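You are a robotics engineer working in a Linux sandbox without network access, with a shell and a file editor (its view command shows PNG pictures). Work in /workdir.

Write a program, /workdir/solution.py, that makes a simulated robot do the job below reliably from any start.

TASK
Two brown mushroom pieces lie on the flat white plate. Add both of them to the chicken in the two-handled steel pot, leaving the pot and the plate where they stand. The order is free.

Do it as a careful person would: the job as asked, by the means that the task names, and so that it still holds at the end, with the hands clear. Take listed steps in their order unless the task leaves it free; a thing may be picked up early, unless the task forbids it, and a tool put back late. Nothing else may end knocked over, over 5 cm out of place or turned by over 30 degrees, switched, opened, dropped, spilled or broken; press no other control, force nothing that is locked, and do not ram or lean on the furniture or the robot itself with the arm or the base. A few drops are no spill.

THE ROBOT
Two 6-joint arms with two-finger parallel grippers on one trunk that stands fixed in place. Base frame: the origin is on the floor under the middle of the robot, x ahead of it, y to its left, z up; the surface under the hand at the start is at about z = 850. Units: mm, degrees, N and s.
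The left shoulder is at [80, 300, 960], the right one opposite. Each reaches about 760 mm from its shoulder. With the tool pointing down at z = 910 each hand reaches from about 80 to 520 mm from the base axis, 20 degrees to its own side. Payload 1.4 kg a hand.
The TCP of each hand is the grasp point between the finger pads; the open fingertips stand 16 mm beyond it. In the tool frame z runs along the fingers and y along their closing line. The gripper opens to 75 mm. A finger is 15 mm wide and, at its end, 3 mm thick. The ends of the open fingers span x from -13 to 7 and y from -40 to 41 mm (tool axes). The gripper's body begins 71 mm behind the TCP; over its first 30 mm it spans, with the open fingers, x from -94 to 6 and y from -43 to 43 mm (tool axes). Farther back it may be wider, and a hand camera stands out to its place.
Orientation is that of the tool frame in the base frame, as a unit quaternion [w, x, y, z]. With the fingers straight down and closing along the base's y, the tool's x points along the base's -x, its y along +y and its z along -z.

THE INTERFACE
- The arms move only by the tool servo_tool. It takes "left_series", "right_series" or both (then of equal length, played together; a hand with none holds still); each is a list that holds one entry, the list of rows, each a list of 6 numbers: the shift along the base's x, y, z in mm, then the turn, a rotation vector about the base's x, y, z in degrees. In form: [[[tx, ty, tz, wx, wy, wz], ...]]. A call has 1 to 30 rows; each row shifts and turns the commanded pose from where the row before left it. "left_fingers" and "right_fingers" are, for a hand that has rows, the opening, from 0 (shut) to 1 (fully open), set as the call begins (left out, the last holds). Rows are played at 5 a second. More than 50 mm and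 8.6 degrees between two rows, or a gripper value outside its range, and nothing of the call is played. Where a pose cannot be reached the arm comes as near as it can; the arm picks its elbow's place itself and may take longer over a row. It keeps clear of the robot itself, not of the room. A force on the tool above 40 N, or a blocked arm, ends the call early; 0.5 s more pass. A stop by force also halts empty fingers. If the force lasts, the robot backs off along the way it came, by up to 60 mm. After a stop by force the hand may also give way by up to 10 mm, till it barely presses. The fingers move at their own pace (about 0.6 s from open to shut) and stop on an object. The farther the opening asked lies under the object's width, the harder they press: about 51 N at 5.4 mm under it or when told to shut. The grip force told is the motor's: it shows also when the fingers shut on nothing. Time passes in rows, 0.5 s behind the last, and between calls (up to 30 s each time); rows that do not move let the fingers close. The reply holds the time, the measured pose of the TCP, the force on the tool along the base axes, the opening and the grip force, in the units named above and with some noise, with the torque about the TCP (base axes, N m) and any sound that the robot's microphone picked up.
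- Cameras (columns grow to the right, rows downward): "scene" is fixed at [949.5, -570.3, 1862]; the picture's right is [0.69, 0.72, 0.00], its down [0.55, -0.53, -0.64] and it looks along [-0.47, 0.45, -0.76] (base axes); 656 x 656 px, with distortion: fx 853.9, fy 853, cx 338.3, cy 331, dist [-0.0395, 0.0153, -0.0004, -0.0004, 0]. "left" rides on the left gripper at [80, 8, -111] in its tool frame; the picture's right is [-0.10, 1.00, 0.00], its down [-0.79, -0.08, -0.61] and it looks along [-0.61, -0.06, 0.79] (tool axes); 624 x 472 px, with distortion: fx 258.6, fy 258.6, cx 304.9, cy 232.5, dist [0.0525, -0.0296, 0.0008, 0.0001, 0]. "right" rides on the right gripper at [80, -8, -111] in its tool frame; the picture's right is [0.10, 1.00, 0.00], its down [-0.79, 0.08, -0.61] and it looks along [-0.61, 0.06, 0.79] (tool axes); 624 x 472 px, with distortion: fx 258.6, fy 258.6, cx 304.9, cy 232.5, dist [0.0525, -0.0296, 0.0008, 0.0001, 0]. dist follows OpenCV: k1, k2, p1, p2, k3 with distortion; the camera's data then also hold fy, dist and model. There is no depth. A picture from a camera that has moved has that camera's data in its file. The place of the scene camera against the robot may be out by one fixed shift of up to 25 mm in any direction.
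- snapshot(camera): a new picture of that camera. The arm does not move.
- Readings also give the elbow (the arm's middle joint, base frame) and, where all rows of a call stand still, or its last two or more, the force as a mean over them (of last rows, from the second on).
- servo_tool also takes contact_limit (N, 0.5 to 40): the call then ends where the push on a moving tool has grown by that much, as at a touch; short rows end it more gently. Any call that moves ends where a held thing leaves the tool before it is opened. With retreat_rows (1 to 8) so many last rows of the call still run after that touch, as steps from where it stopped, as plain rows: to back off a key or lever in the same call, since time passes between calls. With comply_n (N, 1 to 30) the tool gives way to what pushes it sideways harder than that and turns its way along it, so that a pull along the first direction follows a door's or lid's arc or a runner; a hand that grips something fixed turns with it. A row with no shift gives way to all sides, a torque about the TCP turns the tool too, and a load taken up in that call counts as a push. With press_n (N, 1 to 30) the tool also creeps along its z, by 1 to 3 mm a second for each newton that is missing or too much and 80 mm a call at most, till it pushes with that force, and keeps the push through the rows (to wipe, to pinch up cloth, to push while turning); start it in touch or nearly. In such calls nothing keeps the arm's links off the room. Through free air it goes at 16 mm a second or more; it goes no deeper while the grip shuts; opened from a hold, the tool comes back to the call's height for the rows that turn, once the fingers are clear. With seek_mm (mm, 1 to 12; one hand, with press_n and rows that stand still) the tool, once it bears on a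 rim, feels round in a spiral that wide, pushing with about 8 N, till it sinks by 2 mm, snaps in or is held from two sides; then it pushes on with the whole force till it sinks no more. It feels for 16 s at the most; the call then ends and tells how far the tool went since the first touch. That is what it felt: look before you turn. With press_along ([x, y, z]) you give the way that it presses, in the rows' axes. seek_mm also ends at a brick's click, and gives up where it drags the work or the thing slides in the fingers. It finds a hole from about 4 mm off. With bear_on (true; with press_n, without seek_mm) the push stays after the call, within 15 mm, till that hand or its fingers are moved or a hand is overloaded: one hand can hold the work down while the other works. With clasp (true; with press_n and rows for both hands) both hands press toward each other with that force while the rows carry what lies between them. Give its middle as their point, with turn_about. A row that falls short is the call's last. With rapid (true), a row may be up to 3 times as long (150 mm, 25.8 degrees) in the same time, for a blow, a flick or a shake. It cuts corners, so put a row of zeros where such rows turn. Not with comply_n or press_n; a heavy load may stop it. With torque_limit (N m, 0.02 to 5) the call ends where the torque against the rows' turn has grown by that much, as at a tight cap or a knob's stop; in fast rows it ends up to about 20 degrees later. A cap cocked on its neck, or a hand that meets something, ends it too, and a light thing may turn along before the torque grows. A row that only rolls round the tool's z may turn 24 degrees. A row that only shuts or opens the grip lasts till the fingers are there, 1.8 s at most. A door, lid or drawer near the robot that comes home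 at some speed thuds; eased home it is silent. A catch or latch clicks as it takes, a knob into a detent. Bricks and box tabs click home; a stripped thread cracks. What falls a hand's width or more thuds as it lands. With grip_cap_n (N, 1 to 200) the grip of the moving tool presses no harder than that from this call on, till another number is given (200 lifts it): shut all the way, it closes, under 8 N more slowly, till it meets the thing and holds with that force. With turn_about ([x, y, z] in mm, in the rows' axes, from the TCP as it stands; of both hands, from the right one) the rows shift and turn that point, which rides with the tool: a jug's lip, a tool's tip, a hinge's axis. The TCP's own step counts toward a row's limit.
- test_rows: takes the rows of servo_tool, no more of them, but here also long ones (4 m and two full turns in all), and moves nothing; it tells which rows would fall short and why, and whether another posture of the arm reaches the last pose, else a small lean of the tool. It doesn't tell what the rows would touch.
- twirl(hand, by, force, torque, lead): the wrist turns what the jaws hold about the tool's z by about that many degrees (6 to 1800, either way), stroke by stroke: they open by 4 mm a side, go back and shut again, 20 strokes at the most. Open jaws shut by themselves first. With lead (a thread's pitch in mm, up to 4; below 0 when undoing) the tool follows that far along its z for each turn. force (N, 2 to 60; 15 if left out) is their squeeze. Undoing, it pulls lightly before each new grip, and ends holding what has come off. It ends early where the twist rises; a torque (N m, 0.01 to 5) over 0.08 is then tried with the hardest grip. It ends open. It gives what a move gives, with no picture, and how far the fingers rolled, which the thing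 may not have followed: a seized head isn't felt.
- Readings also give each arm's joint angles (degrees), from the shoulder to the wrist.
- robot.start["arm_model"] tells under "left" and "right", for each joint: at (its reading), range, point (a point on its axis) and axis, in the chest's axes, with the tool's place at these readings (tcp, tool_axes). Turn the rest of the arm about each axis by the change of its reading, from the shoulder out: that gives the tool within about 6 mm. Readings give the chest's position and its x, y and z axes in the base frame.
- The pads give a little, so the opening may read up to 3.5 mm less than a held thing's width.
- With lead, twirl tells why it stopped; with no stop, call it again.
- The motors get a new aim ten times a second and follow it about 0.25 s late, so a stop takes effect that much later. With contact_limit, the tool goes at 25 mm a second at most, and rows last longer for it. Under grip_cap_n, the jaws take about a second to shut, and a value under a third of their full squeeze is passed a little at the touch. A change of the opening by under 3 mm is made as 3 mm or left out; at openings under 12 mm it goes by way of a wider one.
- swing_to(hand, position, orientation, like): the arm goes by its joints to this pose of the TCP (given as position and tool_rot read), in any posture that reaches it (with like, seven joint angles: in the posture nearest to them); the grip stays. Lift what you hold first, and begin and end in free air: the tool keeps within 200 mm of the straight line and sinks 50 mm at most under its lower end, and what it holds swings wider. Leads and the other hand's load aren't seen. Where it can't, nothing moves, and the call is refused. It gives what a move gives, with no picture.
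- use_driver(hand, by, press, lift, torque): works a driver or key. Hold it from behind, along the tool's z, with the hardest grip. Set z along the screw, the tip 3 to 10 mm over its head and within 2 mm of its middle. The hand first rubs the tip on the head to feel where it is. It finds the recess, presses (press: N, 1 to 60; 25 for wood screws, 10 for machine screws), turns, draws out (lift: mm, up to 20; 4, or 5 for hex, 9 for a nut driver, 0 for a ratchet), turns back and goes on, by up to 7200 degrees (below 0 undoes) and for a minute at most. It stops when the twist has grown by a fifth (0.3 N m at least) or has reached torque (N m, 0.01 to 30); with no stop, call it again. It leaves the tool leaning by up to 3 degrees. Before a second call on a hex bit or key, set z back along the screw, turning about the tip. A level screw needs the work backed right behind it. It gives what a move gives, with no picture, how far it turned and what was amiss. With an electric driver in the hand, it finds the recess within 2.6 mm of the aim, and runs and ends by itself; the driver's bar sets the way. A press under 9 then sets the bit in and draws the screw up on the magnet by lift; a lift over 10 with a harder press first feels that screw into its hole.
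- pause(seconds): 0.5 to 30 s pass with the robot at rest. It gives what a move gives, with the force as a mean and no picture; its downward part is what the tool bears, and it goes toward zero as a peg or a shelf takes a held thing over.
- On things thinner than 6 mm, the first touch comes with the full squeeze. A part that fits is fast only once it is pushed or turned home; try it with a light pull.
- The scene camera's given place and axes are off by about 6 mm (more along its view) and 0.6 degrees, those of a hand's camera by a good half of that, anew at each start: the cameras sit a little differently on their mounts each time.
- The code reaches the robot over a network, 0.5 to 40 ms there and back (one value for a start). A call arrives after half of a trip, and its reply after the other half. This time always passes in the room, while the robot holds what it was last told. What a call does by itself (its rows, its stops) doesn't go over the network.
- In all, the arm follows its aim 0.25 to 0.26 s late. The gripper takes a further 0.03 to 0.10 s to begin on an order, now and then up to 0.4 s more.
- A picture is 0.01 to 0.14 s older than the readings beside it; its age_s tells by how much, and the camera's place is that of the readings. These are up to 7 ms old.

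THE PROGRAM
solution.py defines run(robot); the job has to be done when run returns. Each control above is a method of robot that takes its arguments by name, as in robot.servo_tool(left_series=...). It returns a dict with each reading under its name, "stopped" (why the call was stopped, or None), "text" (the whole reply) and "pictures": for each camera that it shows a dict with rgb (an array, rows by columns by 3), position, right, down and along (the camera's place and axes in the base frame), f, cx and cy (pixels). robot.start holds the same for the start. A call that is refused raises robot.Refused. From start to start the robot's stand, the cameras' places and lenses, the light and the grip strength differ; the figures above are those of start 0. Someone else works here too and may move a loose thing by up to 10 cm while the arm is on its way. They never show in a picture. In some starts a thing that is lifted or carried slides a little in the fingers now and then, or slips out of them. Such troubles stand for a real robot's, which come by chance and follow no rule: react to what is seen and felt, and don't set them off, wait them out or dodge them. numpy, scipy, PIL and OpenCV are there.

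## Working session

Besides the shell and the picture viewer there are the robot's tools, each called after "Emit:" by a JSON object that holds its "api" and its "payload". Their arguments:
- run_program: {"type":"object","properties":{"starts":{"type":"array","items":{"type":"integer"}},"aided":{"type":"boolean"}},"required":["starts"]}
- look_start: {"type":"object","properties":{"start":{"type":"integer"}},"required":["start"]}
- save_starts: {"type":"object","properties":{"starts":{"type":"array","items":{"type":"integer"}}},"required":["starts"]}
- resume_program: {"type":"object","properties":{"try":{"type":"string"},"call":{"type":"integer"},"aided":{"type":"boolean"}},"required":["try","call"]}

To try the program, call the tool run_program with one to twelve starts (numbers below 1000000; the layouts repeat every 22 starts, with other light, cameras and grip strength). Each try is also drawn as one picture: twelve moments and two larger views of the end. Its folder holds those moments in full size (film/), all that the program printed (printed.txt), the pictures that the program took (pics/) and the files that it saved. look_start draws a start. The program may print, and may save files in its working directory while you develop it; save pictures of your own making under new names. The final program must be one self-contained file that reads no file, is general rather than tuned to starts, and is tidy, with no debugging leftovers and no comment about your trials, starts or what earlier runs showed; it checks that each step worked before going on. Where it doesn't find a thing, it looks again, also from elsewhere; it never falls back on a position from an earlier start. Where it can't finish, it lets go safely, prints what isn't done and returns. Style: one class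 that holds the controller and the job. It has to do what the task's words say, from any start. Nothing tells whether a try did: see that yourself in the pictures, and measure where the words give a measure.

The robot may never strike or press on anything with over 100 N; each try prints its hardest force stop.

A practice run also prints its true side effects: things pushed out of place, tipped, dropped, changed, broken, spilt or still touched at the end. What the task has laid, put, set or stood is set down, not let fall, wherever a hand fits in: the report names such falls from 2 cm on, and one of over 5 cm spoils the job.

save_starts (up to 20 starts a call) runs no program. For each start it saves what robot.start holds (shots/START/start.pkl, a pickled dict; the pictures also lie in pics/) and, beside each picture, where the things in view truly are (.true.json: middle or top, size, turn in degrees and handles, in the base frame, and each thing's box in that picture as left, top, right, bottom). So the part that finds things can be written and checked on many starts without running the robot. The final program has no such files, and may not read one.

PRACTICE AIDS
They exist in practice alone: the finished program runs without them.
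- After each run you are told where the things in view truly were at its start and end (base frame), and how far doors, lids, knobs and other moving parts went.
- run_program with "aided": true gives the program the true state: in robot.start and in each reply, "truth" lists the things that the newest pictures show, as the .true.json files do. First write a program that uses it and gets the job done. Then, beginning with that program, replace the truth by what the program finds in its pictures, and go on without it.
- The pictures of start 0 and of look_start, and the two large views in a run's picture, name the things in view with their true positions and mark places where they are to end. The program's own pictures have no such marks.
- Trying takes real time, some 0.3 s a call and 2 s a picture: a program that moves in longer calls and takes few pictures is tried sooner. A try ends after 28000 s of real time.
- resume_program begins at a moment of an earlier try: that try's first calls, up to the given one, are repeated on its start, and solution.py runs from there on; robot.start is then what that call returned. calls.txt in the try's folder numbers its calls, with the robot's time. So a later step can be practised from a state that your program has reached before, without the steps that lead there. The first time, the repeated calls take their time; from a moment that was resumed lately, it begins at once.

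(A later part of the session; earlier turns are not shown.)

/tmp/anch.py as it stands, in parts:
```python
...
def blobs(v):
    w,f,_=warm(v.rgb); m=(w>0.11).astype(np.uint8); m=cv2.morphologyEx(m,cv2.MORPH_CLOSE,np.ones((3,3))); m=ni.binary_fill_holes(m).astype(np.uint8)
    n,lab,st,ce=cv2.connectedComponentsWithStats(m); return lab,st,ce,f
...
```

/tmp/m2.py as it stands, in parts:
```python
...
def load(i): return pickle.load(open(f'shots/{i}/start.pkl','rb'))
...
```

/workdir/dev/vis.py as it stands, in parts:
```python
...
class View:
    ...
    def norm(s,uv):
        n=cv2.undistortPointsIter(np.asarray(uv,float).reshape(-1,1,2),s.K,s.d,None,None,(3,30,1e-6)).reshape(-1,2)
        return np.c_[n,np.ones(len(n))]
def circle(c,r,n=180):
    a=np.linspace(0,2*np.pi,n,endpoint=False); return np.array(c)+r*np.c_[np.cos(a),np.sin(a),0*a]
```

View /tmp/a.png

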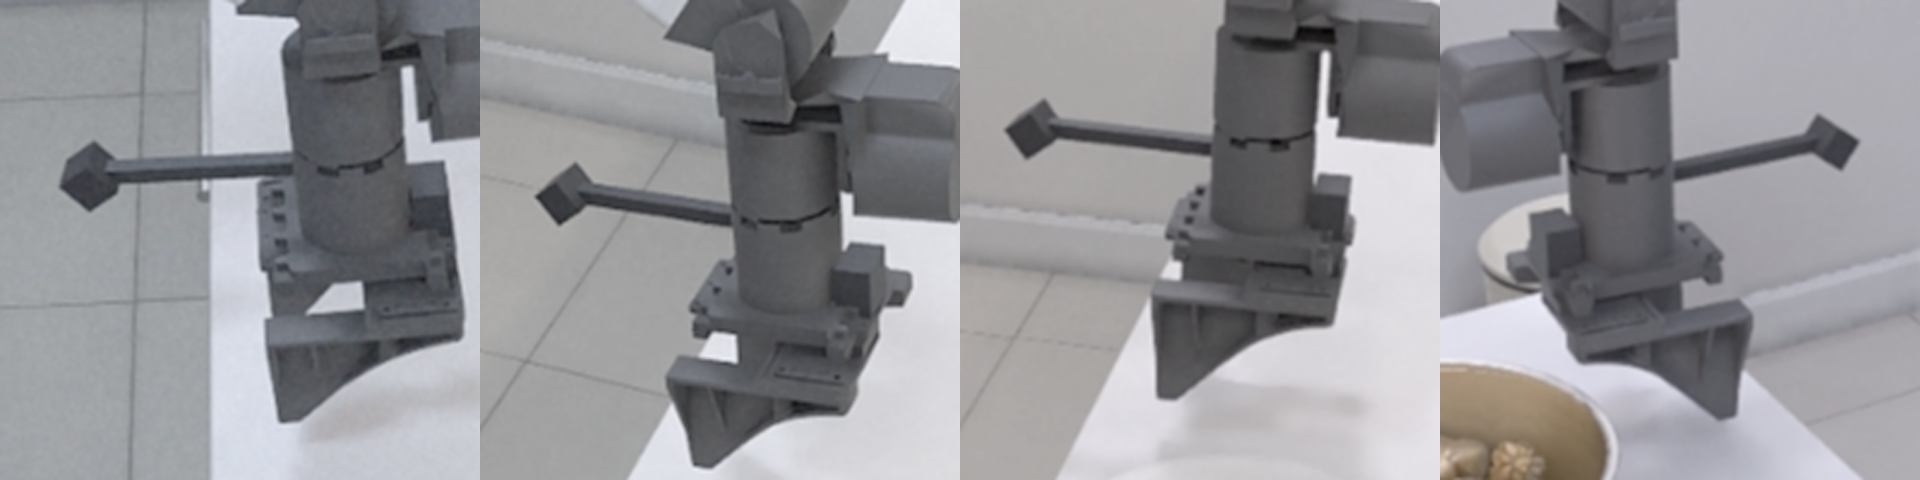

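```bash
cd /workdir; cat > dev/job.py <<'E'
"""Adds the two mushroom pieces on the plate to the chicken in the steel pot."""
from types import SimpleNamespace

import cv2
import numpy as np
from scipy import ndimage
from scipy.optimize import least_squares
from scipy.spatial.transform import Rotation

UP = np.array([0.0, 0.0, 1.0])


def unit(v):
    return v / np.linalg.norm(v, axis=-1, keepdims=True)


def matrix(rotvec):
    return cv2.Rodrigues(np.asarray(rotvec, float))[0]


def rotvec(turn):
    return Rotation.from_matrix(turn).as_rotvec()


def heading(yaw):
    return np.array([np.cos(np.radians(yaw)), np.sin(np.radians(yaw)), 0.0])


def attitude(yaw, tilt, roll=0.0):
    """Tool axes: fingers down, swung forward by tilt towards yaw, rolled about themselves."""
    return Rotation.from_euler("ZYZ", [yaw, -tilt, roll], degrees=True).as_matrix() @ np.diag([-1.0, 1, -1])


def disc(radius):
    y, x = np.mgrid[-radius:radius + 1, -radius:radius + 1]
    return (x * x + y * y <= radius * radius + 1).astype(np.uint8)


class MushroomJob:
    PIECES = 2
    COUNTER = 850.0
    FULL_OPENING = 75.0
    GRIP_N = 5.0
    TIP = np.array([6.5, 0.0, 15.0])
    JOINTS = [0, 1, 3, 4, 5, 6]
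    CELL = 2.0

    def __init__(self, robot):
        self.robot = robot
        self.state = robot.start
        self.sift = cv2.SIFT_create(1200, contrastThreshold=0.02)
        self.views, self.pairs = [], []
        self.error = np.zeros(6)
        self.pot = None
        self.held = None
        self.load_arm()
        self.calibrate_camera()

    # ---- arm model

    def load_arm(self):
        model, chest = self.state["arm_model"]["right"], np.array(self.state["chest position"])
        self.zero = np.radians(model["at"])[self.JOINTS]
        self.limits = np.radians(model["range"])[self.JOINTS] + np.radians([4.0, -4.0])
        self.limits[2, 0] += np.radians(14.0)
        self.pivots = np.array(model["point"])[self.JOINTS] + chest
        self.hinges = unit(np.array(model["axis"])[self.JOINTS])
        self.zero_turn = Rotation.from_matrix(np.transpose(model["tool_axes"])).as_matrix()
        self.zero_tip = model["tcp"] + chest + self.zero_turn @ self.TIP

    def forward(self, joints):
        turn, shift, pivots, hinges = np.eye(3), np.zeros(3), [], []
        for pivot, hinge, angle in zip(self.pivots, self.hinges, joints - self.zero):
            pivots.append(turn @ pivot + shift)
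            hinges.append(turn @ hinge)
            turn = turn @ matrix(hinge * angle)
            shift = pivots[-1] - turn @ pivot
        tip = turn @ self.zero_tip + shift
        jacobian = np.vstack([np.cross(hinges, tip - np.array(pivots)).T, np.transpose(hinges)])
        return tip, turn @ self.zero_turn, jacobian

    def solve(self, tip, turn, joints):
        """Joint angles nearest to a pose as read, and how far they miss it."""
        weight = np.array([1, 1, 1, 60, 60, 60.0])
        for _ in range(30):
            here, axes, jacobian = self.forward(joints)
            miss = weight * np.r_[tip - here, rotvec(turn @ axes.T)]
            if np.linalg.norm(miss) < 0.1:
                break
            jacobian = jacobian * weight[:, None]
            pull = jacobian.T @ miss
            jacobian[:, (joints <= self.limits[:, 0]) & (pull < 0) | (joints >= self.limits[:, 1]) & (pull > 0)] = 0
            step = np.linalg.solve(jacobian.T @ jacobian + 5 * np.eye(6), jacobian.T @ miss)
            joints = np.clip(joints + step / max(1, 2 * np.abs(step).max()), *self.limits.T)
            if np.abs(step).max() < 1e-4:
                break
        return joints, np.linalg.norm(miss)

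    def reaches(self, tip, turn):
        return self.solve(*self.as_read(tip, turn), self.zero)[1] < 0.3

    def bearing(self, point):
        return np.degrees(np.arctan2(*(point - self.pivots[0])[1::-1]))

    # ---- motion

    def read_pose(self):
        turn = Rotation.from_quat(np.roll(self.state["right_tool_rot"], -1)).as_matrix()
        return self.state["right_position"] + turn @ self.TIP, turn

    def pose(self):
        tip, turn = self.read_pose()
        return tip + self.error[:3], matrix(self.error[3:]) @ turn

    def as_read(self, tip, turn):
        return tip - self.error[:3], matrix(-self.error[3:]) @ turn

    def play(self, rows, **options):
        self.state = self.robot.servo_tool(right_series=[np.asarray(rows, float).tolist()], **options)
        return not self.state["stopped"]

    def move(self, tip, turn, pace=30.0, **options):
        """Takes the fingertips along a straight line; where the wrist runs out, the turn yields."""
        start, start_turn = self.read_pose()
        goal, goal_turn = self.as_read(tip, turn)
        swing = rotvec(goal_turn @ start_turn.T)
        count = int(max(np.linalg.norm(goal - start) / pace, np.degrees(np.linalg.norm(swing)) / 5)) + 1
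        shares = np.convolve(np.ones(count), [0.3, 0.4, 0.3]).cumsum() / count
        joints = np.radians(self.state["right_joint angles"])[self.JOINTS]
        rows, last, last_turn = [], start, start_turn
        for share in shares:
            here, axes = start + share * (goal - start), matrix(share * swing) @ start_turn
            joints, miss = self.solve(here, axes, joints)
            if miss > 0.3:
                here, axes, _ = self.forward(joints)
            row = np.r_[here - last - (axes - last_turn) @ self.TIP, np.degrees(rotvec(axes @ last_turn.T))]
            parts = int(max(np.linalg.norm(row[:3]) / 45, np.linalg.norm(row[3:]) / 8)) + 1
            rows += [row / parts] * parts
            last, last_turn = here, axes
        rows.append(np.zeros(6))
        return all(self.play(rows[i:i + 30], **options) for i in range(0, len(rows), 30))

    def settle(self, tip, turn, across=2.0, height=1.0):
        """Moves, then nudges till the lagging joints have arrived; ends early at a touch."""
        for _ in range(8):
            if not self.move(tip, turn, pace=12.0):
                return False
            miss = tip - self.pose()[0]
            if np.linalg.norm(miss[:2]) < across and abs(miss[2]) < height:
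                return True
            if miss[2] < 0 and self.state["right_force"][2] > 5.0:
                return False
        return False

    def set_fingers(self, opening, rows=3):
        self.play(np.zeros((rows, 6)), right_fingers=min(1.0, opening / self.FULL_OPENING), grip_cap_n=self.GRIP_N)

    def safe_height(self):
        return max(self.COUNTER + 140, self.pot.centre[2] + 40 if self.pot else 0)

    def travel(self, tip, turn):
        """Goes to a pose, over the height of the pot's rim unless the way is short."""
        here, axes = self.pose()
        height = self.safe_height()
        if np.linalg.norm((tip - here)[:2]) > 80 or np.linalg.norm(rotvec(turn @ axes.T)) > 0.5:
            if here[2] < height - 10 and not self.move(np.r_[here[:2], height + 10], axes):
                return False
            if tip[2] < height - 10 and not self.move(np.r_[tip[:2], height], turn):
                return False
        return self.move(tip, turn)

    # ---- pictures

    def view(self, picture):
        colour = cv2.GaussianBlur(picture["rgb"].astype(np.float32), (0, 0), 0.7)
        level = colour.sum(2)
        colour /= np.median(colour[(level > np.percentile(level, 60)) & (colour.max(2) < 253)], 0)
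        red, green, blue = colour.transpose(2, 0, 1)
        warmth = (red - blue) / (red + blue + 0.1)
        brown = ((warmth > 0.11) & (green - blue > 0.15 * (red - blue))).astype(np.uint8)
        brown = ndimage.binary_fill_holes(cv2.morphologyEx(brown, cv2.MORPH_CLOSE, disc(1)))
        return SimpleNamespace(
            grey=colour.mean(2), warmth=warmth, blobs=ndimage.label(brown)[0],
            lens=np.array([[picture["f"], 0, picture["cx"]], [0, picture["fy"], picture["cy"]], [0, 0, 1.0]]),
            dist=np.array(picture["dist"], float), place=np.array(picture["position"], float),
            axes=Rotation.from_matrix(np.transpose([picture[k] for k in ("right", "down", "along")])).as_matrix())

    @staticmethod
    def project(view, points):
        x, y, z = np.moveaxis((points - view.place) @ view.axes, -1, 0)
        x, y = x / np.maximum(z, 1.0), y / np.maximum(z, 1.0)
        r2 = np.minimum(x * x + y * y, 2.6)
        k1, k2, p1, p2, k3 = view.dist
        gain = 1 + r2 * (k1 + r2 * (k2 + r2 * k3)) + 2 * (p1 * y + p2 * x)
        return np.stack([x * gain + p2 * r2, y * gain + p1 * r2], -1) * np.diag(view.lens)[:2] + view.lens[:2, 2]

    @staticmethod
    def sight_lines(view, pixels):
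        """Unit rays through pixels, in the camera's axes."""
        flat = cv2.undistortPoints(np.reshape(pixels, (-1, 1, 2)).astype(float), view.lens, view.dist)[:, 0]
        return unit(np.c_[flat, np.ones(len(flat))])

    @staticmethod
    def on_level(view, rays, height):
        rays = rays @ view.axes.T
        return view.place + rays * ((height - view.place[2]) / np.minimum(rays[..., 2:], -1e-3))

    def calibrate_camera(self):
        """Finds the camera's place on the hand from where the two open fingertips show."""
        view = self.view(self.state["pictures"]["right"])
        tip, turn = self.read_pose()
        self.mount, self.mount_axes = turn.T @ (view.place - tip), turn.T @ view.axes
        span, rays = self.state["right_gripper_width"] + 3.4, []
        for side in (-0.5, 0.5):
            x, y = self.project(view, tip + side * span * turn[:, 1]).astype(int) - 22
            patch = cv2.resize(view.grey[y:y + 50, x:x + 44], None, fx=4, fy=4, interpolation=cv2.INTER_CUBIC)
            parts = ndimage.label(patch < (np.percentile(patch, 3) + np.median(patch[:40])) / 2)[0]
            rows, columns = np.nonzero(parts == 1 + np.bincount(parts.ravel())[1:].argmax())
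            end = np.array([columns[rows < rows.min() + 6].mean() + 0.5, rows.min()]) / 4 - 0.5
            ray = self.mount_axes @ self.sight_lines(view, end + (x, y))[0]
            rays.append(ray / np.linalg.norm(ray[::2]))
        mount = -np.mean(rays, 0) * span / (rays[1][1] - rays[0][1])
        if np.linalg.norm(mount - self.mount) < 16:
            self.mount = mount

    def look_from_outside(self):
        return self.view(self.robot.snapshot(camera="scene")["pictures"]["scene"])

    def look(self):
        """Takes a hand picture and, by its overlap with earlier ones, finds where the hand truly is."""
        picture = self.robot.snapshot(camera="right")["pictures"]["right"]
        view = self.view(picture)
        view.read_turn = view.axes @ self.mount_axes.T
        view.read_tip = view.place - view.read_turn @ self.nominal_mount
        view.error = self.error.copy()
        self.place_view(view)
        view.hand = self.hand_mask(view)
        points, marks = self.sift.detectAndCompute(cv2.cvtColor(picture["rgb"], cv2.COLOR_RGB2GRAY), 1 - view.hand)
        view.rays = self.sight_lines(view, [p.pt for p in points])
        view.marks = np.sqrt(marks / marks.sum(1, keepdims=True))
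        apart = [np.linalg.norm(v.place - view.place) for v in self.views]
        unlike = [d + 150 * np.linalg.norm(v.axes[:, 2] - view.axes[:, 2]) for d, v in zip(apart, self.views)]
        for i in [i for i in np.argsort(unlike) if apart[i] > 15][:5]:
            self.pairs.append((i, len(self.views), *self.match(self.views[i], view)))
        self.views.append(view)
        self.adjust()
        self.error = view.error.copy()
        return view

    def place_view(self, view):
        view.tip, view.turn = view.read_tip + view.error[:3], matrix(view.error[3:]) @ view.read_turn
        view.place, view.axes = view.tip + view.turn @ self.mount, view.turn @ self.mount_axes

    def hand_mask(self, view):
        half = self.state["right_gripper_width"] / 2
        beyond = 22 if self.held else 3
        outline = [(x, side * y, z) for side in (-1, 1) for x, y, z in
                   ((0, half + 3 + beyond / 3, beyond), (0, half + 28, -62), (0, 55, -85), (0, 55, -150))]
        corners = self.project(view, view.tip + np.array(outline) @ view.turn.T)
        mask = np.zeros(view.grey.shape, np.uint8)
        return cv2.fillConvexPoly(mask, cv2.convexHull(corners.astype(np.int32)), 1)

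    @staticmethod
    def match(a, b):
        """Rays to the features that two pictures share, where they roughly meet."""
        ray_a, ray_b, base = a.rays @ a.axes.T, b.rays @ b.axes.T, b.place - a.place
        meet = (np.abs(unit(np.cross(base, ray_a)) @ ray_b.T) < 0.06) & \
               (ray_a @ ray_b.T > np.cos(0.06 + np.linalg.norm(base) / 130))
        likeness = np.where(meet, a.marks @ b.marks.T, 0)
        second, best = np.partition(likeness, -2, axis=1)[:, -2:].T
        partner = likeness.argmax(1)
        good = (likeness.argmax(0)[partner] == np.arange(len(partner))) & (best > 0.9) & (1 - best < 0.5 * (1 - second))
        return a.rays[good], b.rays[partner[good]]

    def adjust(self):
        """Fits the pose error of each hand picture so that matched rays meet; the error varies smoothly with posture."""
        count = len(self.views)
        tips, turns = np.array([v.read_tip for v in self.views]), np.array([v.read_turn for v in self.views])
        posture = np.c_[tips / 200, turns.reshape(count, 9) / 1.5]
        near = np.exp(-0.5 * ((posture[:, None] - posture) ** 2).sum(2))
        spread = np.kron(4.0 ** 2 + 3.0 ** 2 * near + 0.8 ** 2 * np.eye(count), np.diag([1, 1, 1, 0, 0, 0]))
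        spread += np.kron(0.04 ** 2 + 0.017 ** 2 * near + 0.003 ** 2 * np.eye(count), np.diag([0, 0, 0, 1, 1, 1]))
        on_hand = np.concatenate([0 * turns, 0.025 * turns], 1).reshape(6 * count, 3)
        prior = np.linalg.inv(spread + on_hand @ on_hand.T)
        for tolerance in np.r_[np.geomspace(0.02, 0.002, 7), 0.002, 0.002]:
            errors = np.concatenate([v.error for v in self.views])
            normal, slope = prior.copy(), prior @ errors
            for i, j, ray_a, ray_b in self.pairs:
                a, b = self.views[i], self.views[j]
                ray_a, ray_b, length = ray_a @ a.axes.T, ray_b @ b.axes.T, np.linalg.norm(b.place - a.place)
                base = (b.place - a.place) / length
                side_a, side_b, plane = np.cross(base, ray_a), np.cross(base, ray_b), np.cross(ray_a, ray_b)
                scale = np.sqrt((side_a ** 2 + side_b ** 2).sum(1) + 1e-3)
                gap = plane @ base
                by_shift = (plane - gap[:, None] * base) / length
                jacobian = np.c_[-by_shift, np.cross(side_b, ray_a) - np.cross(a.place - a.tip, by_shift),
                                 by_shift, np.cross(ray_b, side_a) + np.cross(b.place - b.tip, by_shift)] / scale[:, None]
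                gap = gap / scale
                weighted = jacobian.T / (1 + (gap / tolerance) ** 2) ** 2 / max(tolerance, 0.004) ** 2
                index = np.r_[6 * i:6 * i + 6, 6 * j:6 * j + 6]
                normal[np.ix_(index, index)] += weighted @ jacobian
                slope[index] += weighted @ gap
            for view, error in zip(self.views, (errors - np.linalg.solve(normal, slope)).reshape(count, 6)):
                view.error = error
                self.place_view(view)

    # ---- the pot

    def rim_rays(self, view, guess=None):
        """Rays to the edge of the largest brown patch of a pot's size, where a bright rim bounds it."""
        sizes = np.bincount(view.blobs.ravel())[1:]
        for label in 1 + np.argsort(-sizes)[:3]:
            patch = view.blobs == label
            edge = max(cv2.findContours(patch.astype(np.uint8), cv2.RETR_EXTERNAL, cv2.CHAIN_APPROX_NONE)[0], key=len)[:, 0]
            hull = cv2.convexHull(edge)
            outer = np.array([cv2.pointPolygonTest(hull, (int(x), int(y)), True) < 2 for x, y in edge])
            bright = cv2.dilate(view.grey, disc(3))[edge[:, 1], edge[:, 0]] > 0.55
            inside = (edge > 1).all(1) & (edge < np.array(patch.shape[::-1]) - 2).all(1)
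            edge = edge[outer & bright & inside][::2]
            if len(edge) < 30 or np.median(view.warmth[patch]) < 0.18:
                continue
            rays = self.sight_lines(view, edge)
            points = self.on_level(view, rays, self.COUNTER + 100)[:, :2]
            centre, radius = cv2.minEnclosingCircle(points.astype(np.float32))
            if 60 < radius < 200 and np.linalg.norm(centre - self.pivots[0, :2]) < 800:
                return rays
        return None

    def fit_rim(self, sightings):
        """The level circle that the rim's rays touch: centre, radius and the typical misfit."""
        def misfit(circle):
            points = np.vstack([self.on_level(view, rays, circle[2]) for view, rays in sightings])
            return np.r_[np.linalg.norm(points - circle[:3], axis=1) - circle[3], (circle[2] - self.COUNTER - 100) / 20]

        points = self.on_level(*sightings[-1], self.COUNTER + 100)
        centre, radius = cv2.minEnclosingCircle(points[:, :2].astype(np.float32))
        fit = least_squares(misfit, [*centre, self.COUNTER + 100, radius], loss="soft_l1")
        return fit.x[:3], fit.x[3], np.median(np.abs(fit.fun))

    def heap_points(self, view, others, centre, radius):
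        """Points on the food, by sweeping a level plane and comparing the picture with others."""
        angles = np.linspace(0, 360, 36)
        rim = self.project(view, centre + (radius - 3) * np.array([heading(a) for a in angles])).astype(np.int32)
        mask = cv2.fillPoly(np.zeros_like(view.hand), [rim], 1) > view.hand
        box = ndimage.find_objects(mask.astype(np.uint8))[0]
        y, x = np.mgrid[box]
        rays = self.sight_lines(view, np.stack([x, y], -1)).reshape(*x.shape, 3)
        heights = np.arange(self.COUNTER, centre[2] + 6, 1.5)

        def contrast(image):
            image = np.sqrt(np.clip(image, 0, 0.8))
            return image - cv2.GaussianBlur(image, (0, 0), 3.0)

        def window(image):
            return cv2.GaussianBlur(image, (0, 0), 2.2)

        own, scores = contrast(view.grey[box]), []
        for height in heights:
            points = self.on_level(view, rays, height)
            score = 0
            for other in others:
                seen = contrast(cv2.remap(other.grey, self.project(other, points).astype(np.float32), None, cv2.INTER_LINEAR))
                score += window(own * seen) / np.sqrt((window(own * own) + 2e-5) * (window(seen * seen) + 2e-5))
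            scores.append(np.where(np.linalg.norm(points[..., :2] - centre[:2], axis=-1) < radius, score / len(others), 0))
        scores = ndimage.gaussian_filter1d(np.array(scores), 0.7, axis=0)
        height = heights[scores.argmax(0)]
        sure = mask[box] & (scores.max(0) > 0.6) & (np.abs(height - ndimage.median_filter(height, 5)) < 4)
        return self.on_level(view, rays[sure], height[sure][:, None])
E
python3 - <<'E'
import re
s=open('/workdir/dev/job.py').read()
s=s.replace("        span, rays = self.state","        self.nominal_mount = self.mount\n        span, rays = self.state")
open('/workdir/dev/job.py','w').write(s)
E
cat > /tmp/t1.py <<'E'
import sys,time,pickle; sys.path.insert(0,'/workdir/dev')
from job import *
np.set_printoptions(precision=1,suppress=True,linewidth=200)
anch=pickle.load(open('/tmp/anch.pkl','rb'))
ims=[]
for n in (0,1,7,11,14,20):
    s,log=pickle.load(open(f'runs/004_start{n}/log.pkl','rb'))
    L=[l for l in log if 'right' in l[3]['pictures']]
    rb=SimpleNamespace(start=s); J=MushroomJob(rb); t=time.time()
    for l in L:
        J.state=l[1]; rb.snapshot=lambda camera:l[3]; J.look()
    t=time.time()-t
    ms=sorted([np.array(t['centre']) for t in s['truth'] if t['name'].startswith('mush')],key=lambda c:c[1]); pot=ms[0]+[142,-220,90]
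    V=J.views; S=[(v,J.rim_rays(v)) for v in V[:8]]; c,r,m=J.fit_rim([x for x in S if x[1] is not None])
    print(n,round(t,1),'mount',J.mount-J.nominal_mount,'pot',c-pot,round(r,1),round(m,2),[x[1] is not None for x in S].count(True))
    for k in (0,3,6,9,12,16,19): print('    ',L[k][0].ljust(12),V[k].error[:3],np.degrees(V[k].error[3:]),'vs BA',np.degrees(rotvec(V[k].axes@anch[n][4][k].T)))
    pickle.dump((J.views,J.pairs,c,r),open(f'/tmp/v{n}.pkl','wb'))
E
python3 /tmp/t1.py
```

```text
0 3.7 mount [ 2.6  0.8 -4.1] pot [ 0.9  3.1 -2. ] 97.4 0.58 8
     p170_0_0     [-0.9 -1.4  0.2] [0.7 0.7 3.3] vs BA [ 0.2  0.  -0.4]
     p70_-15_75   [1.1 2.1 0. ] [0.  0.8 3.1] vs BA [-0.1  0.1 -0.5]
     p80_15_-40   [-3.  -0.3  0.3] [0.5 0.6 3.5] vs BA [ 0.5  0.  -0.4]
     m60_110      [ 1.7 -0.5  1.5] [0.5 0.3 3.2] vs BA [0.4 0.4 0.2]
     m5_28        [ 1.7 -0.4  1.2] [0.3 0.4 3.3] vs BA [0.2 0.2 0. ]
     m5_28        [ 1.6 -0.7  0.2] [-0.   0.   3.3] vs BA [0.5 0.3 0.1]
     c2           [-0.7 -0.3 -0.4] [-0.   0.7  3.5] vs BA [ 0.3  0.1 -0.4]
1 3.5 mount [ 0.  -3.1  1.5] pot [ 2.9 -0.4 -6.8] 96.6 0.5 8
     p170_0_0     [ 0.7 -0.1  0.3] [ 0.8 -1.2 -3.3] vs BA [ 0.2  0.3 -0.6]
     p70_-15_75   [-1.7 -0.8 -0.4] [ 0.9 -1.3 -3.5] vs BA [ 0.2  0.4 -0.4]
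     p80_15_-40   [1.7 0.7 0.8] [ 1.1 -1.1 -2.9] vs BA [ 0.2  0.3 -0.6]
     m60_110      [-1.8  1.6 -1.2] [ 0.3 -0.2 -2.9] vs BA [ 1.1  0.3 -0.5]
     m5_28        [-0.4  1.  -0.8] [ 0.4 -0.  -3.2] vs BA [ 1.1  0.4 -0.5]
     m5_28        [-0.6  1.2 -0.8] [ 0.6  0.4 -3. ] vs BA [ 1.   0.4 -0.4]
     c2           [-0.5  2.3  0.8] [ 1.5 -0.9 -2.9] vs BA [ 0.2  0.3 -0.5]
7 3.6 mount [ 6.9  1.7 -1. ] pot [ 1.2 -0.5 -4.4] 96.2 0.44 8
     p170_0_0     [-0.2 -0.8  0.2] [-0.6 -0.5  0. ] vs BA [-0.2  0.4 -0.3]
     p70_-15_75   [-0.3  0.4 -0.3] [-0.7 -0.5 -0.2] vs BA [-0.2  0.4 -0.3]
     p80_15_-40   [-1.3  0.4  0.8] [-0.5 -0.2  0.3] vs BA [ 0.   0.6 -0.4]
     m60_110      [-0.9  1.  -0.3] [-0.7 -0.6  0.1] vs BA [-0.1  0.8  0.3]
     m5_28        [ 0.7  0.3 -0.4] [-0.7 -0.7  0. ] vs BA [-0.1  0.8  0.2]
     m5_28        [ 0.6  0.2 -0.7] [-0.6 -0.6 -0.1] vs BA [-0.2  0.8  0.3]
     c2           [-1.3  1.7  0.1] [-0.6 -0.2  0.1] vs BA [-0.2  0.5 -0.3]
11 4.2 mount [-0.3  2.3 -1.1] pot [ 0.5 -2.2 -7.2] 96.7 0.59 8
     p170_0_0     [-0.4 -1.6 -0.2] [-0.5 -1.3  2.8] vs BA [ 0.2  0.8 -0.2]
     p70_-15_75   [1.8 1.1 0.4] [-0.8 -1.2  2.4] vs BA [ 0.3  0.7 -0.3]
     p80_15_-40   [-2.6 -1.5 -0.7] [-0.6 -1.2  2.9] vs BA [ 0.3  1.3 -0.3]
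     m60_110      [1.9 1.5 0.6] [-0.3 -2.2  2.6] vs BA [-0.4  1.3  0.2]
     m5_28        [1.3 1.3 0.4] [-0.4 -2.   2.7] vs BA [-0.4  1.1  0.2]
     m5_28        [1.  0.9 0.4] [-0.7 -2.3  2.5] vs BA [-0.4  1.1  0.1]
     c2           [-1.2 -0.6 -0.6] [-1.1 -1.2  2.6] vs BA [ 0.2  0.9 -0.3]
14 3.6 mount [-4.9  0.1  3.7] pot [ 2.1 -1.4 -6.6] 97.0 0.37 8
     p170_0_0     [-0.  -0.4  0.5] [ 0.9 -1.5 -0.5] vs BA [ 0.   0.5 -0.2]
     p70_-15_75   [ 0.1  0.5 -0.6] [ 0.9 -1.3 -0.4] vs BA [-0.   0.2 -0.2]
     p80_15_-40   [-0.2  0.7  0.4] [ 0.8 -1.3 -0.1] vs BA [ 0.2  0.7 -0.1]
     m60_110      [ 0.1  1.3 -0.3] [ 1.  -1.  -0.5] vs BA [ 0.2  0.4 -0.2]
     m5_28        [-0.1  0.8 -0.4] [ 1.  -0.8 -0.4] vs BA [ 0.3  0.2 -0.3]
     m5_28        [-0.3  0.4 -0.3] [ 1.  -0.6 -0.3] vs BA [ 0.3  0.2 -0.3]
     c2           [-0.4  0.4  0.6] [ 0.8 -1.2 -0.1] vs BA [ 0.1  0.6 -0.1]
20 3.3 mount [ 3.9  2.9 -1.2] pot [ 1.6  0.4 -3.1] 96.6 0.5 8
     p170_0_0     [-0.8 -1.   1. ] [ 0.1 -0.2 -1.4] vs BA [-0.1  0.3 -0.9]
     p70_-15_75   [-0.7  0.1 -0.2] [-0.1 -0.1 -1.6] vs BA [-0.1  0.2 -0.9]
     p80_15_-40   [-0.9  0.8  0.3] [ 0.3  0.  -1.1] vs BA [-0.   0.3 -0.9]
     m60_110      [ 0.3 -0.1 -0.1] [-0.7  0.  -1.4] vs BA [-0.1 -2.   0.4]
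     m5_28        [ 0.8  0.3 -0. ] [-0.8  0.  -1.4] vs BA [-0.2 -2.   0.4]
     m5_28        [ 0.9  0.1 -0.5] [-0.7  0.3 -1.3] vs BA [-0.3 -2.   0.5]
     c2           [-1.6  2.1  0.8] [ 0.3  0.1 -1.1] vs BA [-0.1  0.3 -0.9]
```

```bash
cd /workdir && cat dev/job.py
```

```text
"""Adds the two mushroom pieces on the plate to the chicken in the steel pot."""
from types import SimpleNamespace

import cv2
import numpy as np
from scipy import ndimage
from scipy.optimize import least_squares
from scipy.spatial.transform import Rotation

UP = np.array([0.0, 0.0, 1.0])


def unit(v):
    return v / np.linalg.norm(v, axis=-1, keepdims=True)


def matrix(rotvec):
    return cv2.Rodrigues(np.asarray(rotvec, float))[0]


def rotvec(turn):
    return Rotation.from_matrix(turn).as_rotvec()


def heading(yaw):
    return np.array([np.cos(np.radians(yaw)), np.sin(np.radians(yaw)), 0.0])


def attitude(yaw, tilt, roll=0.0):
    """Tool axes: fingers down, swung forward by tilt towards yaw, rolled about themselves."""
    return Rotation.from_euler("ZYZ", [yaw, -tilt, roll], degrees=True).as_matrix() @ np.diag([-1.0, 1, -1])


def disc(radius):
    y, x = np.mgrid[-radius:radius + 1, -radius:radius + 1]
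    return (x * x + y * y <= radius * radius + 1).astype(np.uint8)


class MushroomJob:
    PIECES = 2
    COUNTER = 850.0
    FULL_OPENING = 75.0
    GRIP_N = 5.0
    TIP = np.array([6.5, 0.0, 15.0])
    JOINTS = [0, 1, 3, 4, 5, 6]
    CELL = 2.0

    def __init__(self, robot):
        self.robot = robot
        self.state = robot.start
        self.sift = cv2.SIFT_create(1200, contrastThreshold=0.02)
        self.views, self.pairs = [], []
        self.error = np.zeros(6)
        self.pot = None
        self.held = None
        self.load_arm()
        self.calibrate_camera()

    # ---- arm model

    def load_arm(self):
        model, chest = self.state["arm_model"]["right"], np.array(self.state["chest position"])
        self.zero = np.radians(model["at"])[self.JOINTS]
        self.limits = np.radians(model["range"])[self.JOINTS] + np.radians([4.0, -4.0])
        self.limits[2, 0] += np.radians(14.0)
        self.pivots = np.array(model["point"])[self.JOINTS] + chest
        self.hinges = unit(np.array(model["axis"])[self.JOINTS])
        self.zero_turn = Rotation.from_matrix(np.transpose(model["tool_axes"])).as_matrix()
        self.zero_tip = model["tcp"] + chest + self.zero_turn @ self.TIP

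    def forward(self, joints):
        turn, shift, pivots, hinges = np.eye(3), np.zeros(3), [], []
        for pivot, hinge, angle in zip(self.pivots, self.hinges, joints - self.zero):
            pivots.append(turn @ pivot + shift)
            hinges.append(turn @ hinge)
            turn = turn @ matrix(hinge * angle)
            shift = pivots[-1] - turn @ pivot
        tip = turn @ self.zero_tip + shift
        jacobian = np.vstack([np.cross(hinges, tip - np.array(pivots)).T, np.transpose(hinges)])
        return tip, turn @ self.zero_turn, jacobian

    def solve(self, tip, turn, joints):
        """Joint angles nearest to a pose as read, and how far they miss it."""
        weight = np.array([1, 1, 1, 60, 60, 60.0])
        for _ in range(30):
            here, axes, jacobian = self.forward(joints)
            miss = weight * np.r_[tip - here, rotvec(turn @ axes.T)]
            if np.linalg.norm(miss) < 0.1:
                break
            jacobian = jacobian * weight[:, None]
            pull = jacobian.T @ miss
            jacobian[:, (joints <= self.limits[:, 0]) & (pull < 0) | (joints >= self.limits[:, 1]) & (pull > 0)] = 0
            step = np.linalg.solve(jacobian.T @ jacobian + 5 * np.eye(6), jacobian.T @ miss)
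            joints = np.clip(joints + step / max(1, 2 * np.abs(step).max()), *self.limits.T)
            if np.abs(step).max() < 1e-4:
                break
        return joints, np.linalg.norm(miss)

    def reaches(self, tip, turn):
        return self.solve(*self.as_read(tip, turn), self.zero)[1] < 0.3

    def bearing(self, point):
        return np.degrees(np.arctan2(*(point - self.pivots[0])[1::-1]))

    # ---- motion

    def read_pose(self):
        turn = Rotation.from_quat(np.roll(self.state["right_tool_rot"], -1)).as_matrix()
        return self.state["right_position"] + turn @ self.TIP, turn

    def pose(self):
        tip, turn = self.read_pose()
        return tip + self.error[:3], matrix(self.error[3:]) @ turn

    def as_read(self, tip, turn):
        return tip - self.error[:3], matrix(-self.error[3:]) @ turn

    def play(self, rows, **options):
        self.state = self.robot.servo_tool(right_series=[np.asarray(rows, float).tolist()], **options)
        return not self.state["stopped"]

    def move(self, tip, turn, pace=30.0, **options):
        """Takes the fingertips along a straight line; where the wrist runs out, the turn yields."""
        start, start_turn = self.read_pose()
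        goal, goal_turn = self.as_read(tip, turn)
        swing = rotvec(goal_turn @ start_turn.T)
        count = int(max(np.linalg.norm(goal - start) / pace, np.degrees(np.linalg.norm(swing)) / 5)) + 1
        shares = np.convolve(np.ones(count), [0.3, 0.4, 0.3]).cumsum() / count
        joints = np.radians(self.state["right_joint angles"])[self.JOINTS]
        rows, last, last_turn = [], start, start_turn
        for share in shares:
            here, axes = start + share * (goal - start), matrix(share * swing) @ start_turn
            joints, miss = self.solve(here, axes, joints)
            if miss > 0.3:
                here, axes, _ = self.forward(joints)
            row = np.r_[here - last - (axes - last_turn) @ self.TIP, np.degrees(rotvec(axes @ last_turn.T))]
            parts = int(max(np.linalg.norm(row[:3]) / 45, np.linalg.norm(row[3:]) / 8)) + 1
            rows += [row / parts] * parts
            last, last_turn = here, axes
        rows.append(np.zeros(6))
        return all(self.play(rows[i:i + 30], **options) for i in range(0, len(rows), 30))

    def settle(self, tip, turn, across=2.0, height=1.0):
        """Moves, then nudges till the lagging joints have arrived; ends early at a touch."""
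        for _ in range(8):
            if not self.move(tip, turn, pace=12.0):
                return False
            miss = tip - self.pose()[0]
            if np.linalg.norm(miss[:2]) < across and abs(miss[2]) < height:
                return True
            if miss[2] < 0 and self.state["right_force"][2] > 5.0:
                return False
        return False

    def set_fingers(self, opening, rows=3):
        self.play(np.zeros((rows, 6)), right_fingers=min(1.0, opening / self.FULL_OPENING), grip_cap_n=self.GRIP_N)

    def safe_height(self):
        return max(self.COUNTER + 140, self.pot.centre[2] + 40 if self.pot else 0)

    def travel(self, tip, turn):
        """Goes to a pose, over the height of the pot's rim unless the way is short."""
        here, axes = self.pose()
        height = self.safe_height()
        if np.linalg.norm((tip - here)[:2]) > 80 or np.linalg.norm(rotvec(turn @ axes.T)) > 0.5:
            if here[2] < height - 10 and not self.move(np.r_[here[:2], height + 10], axes):
                return False
            if tip[2] < height - 10 and not self.move(np.r_[tip[:2], height], turn):
                return False
        return self.move(tip, turn)

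    # ---- pictures

    def view(self, picture):
        colour = cv2.GaussianBlur(picture["rgb"].astype(np.float32), (0, 0), 0.7)
        level = colour.sum(2)
        colour /= np.median(colour[(level > np.percentile(level, 60)) & (colour.max(2) < 253)], 0)
        red, green, blue = colour.transpose(2, 0, 1)
        warmth = (red - blue) / (red + blue + 0.1)
        brown = ((warmth > 0.11) & (green - blue > 0.15 * (red - blue))).astype(np.uint8)
        brown = ndimage.binary_fill_holes(cv2.morphologyEx(brown, cv2.MORPH_CLOSE, disc(1)))
        return SimpleNamespace(
            grey=colour.mean(2), warmth=warmth, blobs=ndimage.label(brown)[0],
            lens=np.array([[picture["f"], 0, picture["cx"]], [0, picture["fy"], picture["cy"]], [0, 0, 1.0]]),
            dist=np.array(picture["dist"], float), place=np.array(picture["position"], float),
            axes=Rotation.from_matrix(np.transpose([picture[k] for k in ("right", "down", "along")])).as_matrix())

    @staticmethod
    def project(view, points):
        x, y, z = np.moveaxis((points - view.place) @ view.axes, -1, 0)
        x, y = x / np.maximum(z, 1.0), y / np.maximum(z, 1.0)
        r2 = np.minimum(x * x + y * y, 2.6)
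        k1, k2, p1, p2, k3 = view.dist
        gain = 1 + r2 * (k1 + r2 * (k2 + r2 * k3)) + 2 * (p1 * y + p2 * x)
        return np.stack([x * gain + p2 * r2, y * gain + p1 * r2], -1) * np.diag(view.lens)[:2] + view.lens[:2, 2]

    @staticmethod
    def sight_lines(view, pixels):
        """Unit rays through pixels, in the camera's axes."""
        flat = cv2.undistortPoints(np.reshape(pixels, (-1, 1, 2)).astype(float), view.lens, view.dist)[:, 0]
        return unit(np.c_[flat, np.ones(len(flat))])

    @staticmethod
    def on_level(view, rays, height):
        rays = rays @ view.axes.T
        return view.place + rays * ((height - view.place[2]) / np.minimum(rays[..., 2:], -1e-3))

    def calibrate_camera(self):
        """Finds the camera's place on the hand from where the two open fingertips show."""
        view = self.view(self.state["pictures"]["right"])
        tip, turn = self.read_pose()
        self.mount, self.mount_axes = turn.T @ (view.place - tip), turn.T @ view.axes
        self.nominal_mount = self.mount
        span, rays = self.state["right_gripper_width"] + 3.4, []
        for side in (-0.5, 0.5):
            x, y = self.project(view, tip + side * span * turn[:, 1]).astype(int) - 22
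            patch = cv2.resize(view.grey[y:y + 50, x:x + 44], None, fx=4, fy=4, interpolation=cv2.INTER_CUBIC)
            parts = ndimage.label(patch < (np.percentile(patch, 3) + np.median(patch[:40])) / 2)[0]
            rows, columns = np.nonzero(parts == 1 + np.bincount(parts.ravel())[1:].argmax())
            end = np.array([columns[rows < rows.min() + 6].mean() + 0.5, rows.min()]) / 4 - 0.5
            ray = self.mount_axes @ self.sight_lines(view, end + (x, y))[0]
            rays.append(ray / np.linalg.norm(ray[::2]))
        mount = -np.mean(rays, 0) * span / (rays[1][1] - rays[0][1])
        if np.linalg.norm(mount - self.mount) < 16:
            self.mount = mount

    def look_from_outside(self):
        return self.view(self.robot.snapshot(camera="scene")["pictures"]["scene"])

    def look(self):
        """Takes a hand picture and, by its overlap with earlier ones, finds where the hand truly is."""
        picture = self.robot.snapshot(camera="right")["pictures"]["right"]
        view = self.view(picture)
        view.read_turn = view.axes @ self.mount_axes.T
        view.read_tip = view.place - view.read_turn @ self.nominal_mount
        view.error = self.error.copy()
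        self.place_view(view)
        view.hand = self.hand_mask(view)
        points, marks = self.sift.detectAndCompute(cv2.cvtColor(picture["rgb"], cv2.COLOR_RGB2GRAY), 1 - view.hand)
        view.rays = self.sight_lines(view, [p.pt for p in points])
        view.marks = np.sqrt(marks / marks.sum(1, keepdims=True))
        apart = [np.linalg.norm(v.place - view.place) for v in self.views]
        unlike = [d + 150 * np.linalg.norm(v.axes[:, 2] - view.axes[:, 2]) for d, v in zip(apart, self.views)]
        for i in [i for i in np.argsort(unlike) if apart[i] > 15][:5]:
            self.pairs.append((i, len(self.views), *self.match(self.views[i], view)))
        self.views.append(view)
        self.adjust()
        self.error = view.error.copy()
        return view

    def place_view(self, view):
        view.tip, view.turn = view.read_tip + view.error[:3], matrix(view.error[3:]) @ view.read_turn
        view.place, view.axes = view.tip + view.turn @ self.mount, view.turn @ self.mount_axes

    def hand_mask(self, view):
        half = self.state["right_gripper_width"] / 2
        beyond = 22 if self.held else 3
        outline = [(x, side * y, z) for side in (-1, 1) for x, y, z in
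                   ((0, half + 3 + beyond / 3, beyond), (0, half + 28, -62), (0, 55, -85), (0, 55, -150))]
        corners = self.project(view, view.tip + np.array(outline) @ view.turn.T)
        mask = np.zeros(view.grey.shape, np.uint8)
        return cv2.fillConvexPoly(mask, cv2.convexHull(corners.astype(np.int32)), 1)

    @staticmethod
    def match(a, b):
        """Rays to the features that two pictures share, where they roughly meet."""
        ray_a, ray_b, base = a.rays @ a.axes.T, b.rays @ b.axes.T, b.place - a.place
        meet = (np.abs(unit(np.cross(base, ray_a)) @ ray_b.T) < 0.06) & \
               (ray_a @ ray_b.T > np.cos(0.06 + np.linalg.norm(base) / 130))
        likeness = np.where(meet, a.marks @ b.marks.T, 0)
        second, best = np.partition(likeness, -2, axis=1)[:, -2:].T
        partner = likeness.argmax(1)
        good = (likeness.argmax(0)[partner] == np.arange(len(partner))) & (best > 0.9) & (1 - best < 0.5 * (1 - second))
        return a.rays[good], b.rays[partner[good]]

    def adjust(self):
        """Fits the pose error of each hand picture so that matched rays meet; the error varies smoothly with posture."""
        count = len(self.views)
        tips, turns = np.array([v.read_tip for v in self.views]), np.array([v.read_turn for v in self.views])
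        posture = np.c_[tips / 200, turns.reshape(count, 9) / 1.5]
        near = np.exp(-0.5 * ((posture[:, None] - posture) ** 2).sum(2))
        spread = np.kron(4.0 ** 2 + 3.0 ** 2 * near + 0.8 ** 2 * np.eye(count), np.diag([1, 1, 1, 0, 0, 0]))
        spread += np.kron(0.04 ** 2 + 0.017 ** 2 * near + 0.003 ** 2 * np.eye(count), np.diag([0, 0, 0, 1, 1, 1]))
        on_hand = np.concatenate([0 * turns, 0.025 * turns], 1).reshape(6 * count, 3)
        prior = np.linalg.inv(spread + on_hand @ on_hand.T)
        for tolerance in np.r_[np.geomspace(0.02, 0.002, 7), 0.002, 0.002]:
            errors = np.concatenate([v.error for v in self.views])
            normal, slope = prior.copy(), prior @ errors
            for i, j, ray_a, ray_b in self.pairs:
                a, b = self.views[i], self.views[j]
                ray_a, ray_b, length = ray_a @ a.axes.T, ray_b @ b.axes.T, np.linalg.norm(b.place - a.place)
                base = (b.place - a.place) / length
                side_a, side_b, plane = np.cross(base, ray_a), np.cross(base, ray_b), np.cross(ray_a, ray_b)
                scale = np.sqrt((side_a ** 2 + side_b ** 2).sum(1) + 1e-3)
                gap = plane @ base
                by_shift = (plane - gap[:, None] * base) / length
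                jacobian = np.c_[-by_shift, np.cross(side_b, ray_a) - np.cross(a.place - a.tip, by_shift),
                                 by_shift, np.cross(ray_b, side_a) + np.cross(b.place - b.tip, by_shift)] / scale[:, None]
                gap = gap / scale
                weighted = jacobian.T / (1 + (gap / tolerance) ** 2) ** 2 / max(tolerance, 0.004) ** 2
                index = np.r_[6 * i:6 * i + 6, 6 * j:6 * j + 6]
                normal[np.ix_(index, index)] += weighted @ jacobian
                slope[index] += weighted @ gap
            for view, error in zip(self.views, (errors - np.linalg.solve(normal, slope)).reshape(count, 6)):
                view.error = error
                self.place_view(view)

    # ---- the pot

    def rim_rays(self, view, guess=None):
        """Rays to the edge of the largest brown patch of a pot's size, where a bright rim bounds it."""
        sizes = np.bincount(view.blobs.ravel())[1:]
        for label in 1 + np.argsort(-sizes)[:3]:
            patch = view.blobs == label
            edge = max(cv2.findContours(patch.astype(np.uint8), cv2.RETR_EXTERNAL, cv2.CHAIN_APPROX_NONE)[0], key=len)[:, 0]
            hull = cv2.convexHull(edge)
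            outer = np.array([cv2.pointPolygonTest(hull, (int(x), int(y)), True) < 2 for x, y in edge])
            bright = cv2.dilate(view.grey, disc(3))[edge[:, 1], edge[:, 0]] > 0.55
            inside = (edge > 1).all(1) & (edge < np.array(patch.shape[::-1]) - 2).all(1)
            edge = edge[outer & bright & inside][::2]
            if len(edge) < 30 or np.median(view.warmth[patch]) < 0.18:
                continue
            rays = self.sight_lines(view, edge)
            points = self.on_level(view, rays, self.COUNTER + 100)[:, :2]
            centre, radius = cv2.minEnclosingCircle(points.astype(np.float32))
            if 60 < radius < 200 and np.linalg.norm(centre - self.pivots[0, :2]) < 800:
                return rays
        return None

    def fit_rim(self, sightings):
        """The level circle that the rim's rays touch: centre, radius and the typical misfit."""
        def misfit(circle):
            points = np.vstack([self.on_level(view, rays, circle[2]) for view, rays in sightings])
            return np.r_[np.linalg.norm(points - circle[:3], axis=1) - circle[3], (circle[2] - self.COUNTER - 100) / 20]

        points = self.on_level(*sightings[-1], self.COUNTER + 100)
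        centre, radius = cv2.minEnclosingCircle(points[:, :2].astype(np.float32))
        fit = least_squares(misfit, [*centre, self.COUNTER + 100, radius], loss="soft_l1")
        return fit.x[:3], fit.x[3], np.median(np.abs(fit.fun))

    def heap_points(self, view, others, centre, radius):
        """Points on the food, by sweeping a level plane and comparing the picture with others."""
        angles = np.linspace(0, 360, 36)
        rim = self.project(view, centre + (radius - 3) * np.array([heading(a) for a in angles])).astype(np.int32)
        mask = cv2.fillPoly(np.zeros_like(view.hand), [rim], 1) > view.hand
        box = ndimage.find_objects(mask.astype(np.uint8))[0]
        y, x = np.mgrid[box]
        rays = self.sight_lines(view, np.stack([x, y], -1)).reshape(*x.shape, 3)
        heights = np.arange(self.COUNTER, centre[2] + 6, 1.5)

        def contrast(image):
            image = np.sqrt(np.clip(image, 0, 0.8))
            return image - cv2.GaussianBlur(image, (0, 0), 3.0)

        def window(image):
            return cv2.GaussianBlur(image, (0, 0), 2.2)

        own, scores = contrast(view.grey[box]), []
        for height in heights:
            points = self.on_level(view, rays, height)
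            score = 0
            for other in others:
                seen = contrast(cv2.remap(other.grey, self.project(other, points).astype(np.float32), None, cv2.INTER_LINEAR))
                score += window(own * seen) / np.sqrt((window(own * own) + 2e-5) * (window(seen * seen) + 2e-5))
            scores.append(np.where(np.linalg.norm(points[..., :2] - centre[:2], axis=-1) < radius, score / len(others), 0))
        scores = ndimage.gaussian_filter1d(np.array(scores), 0.7, axis=0)
        height = heights[scores.argmax(0)]
        sure = mask[box] & (scores.max(0) > 0.6) & (np.abs(height - ndimage.median_filter(height, 5)) < 4)
        return self.on_level(view, rays[sure], height[sure][:, None])
```

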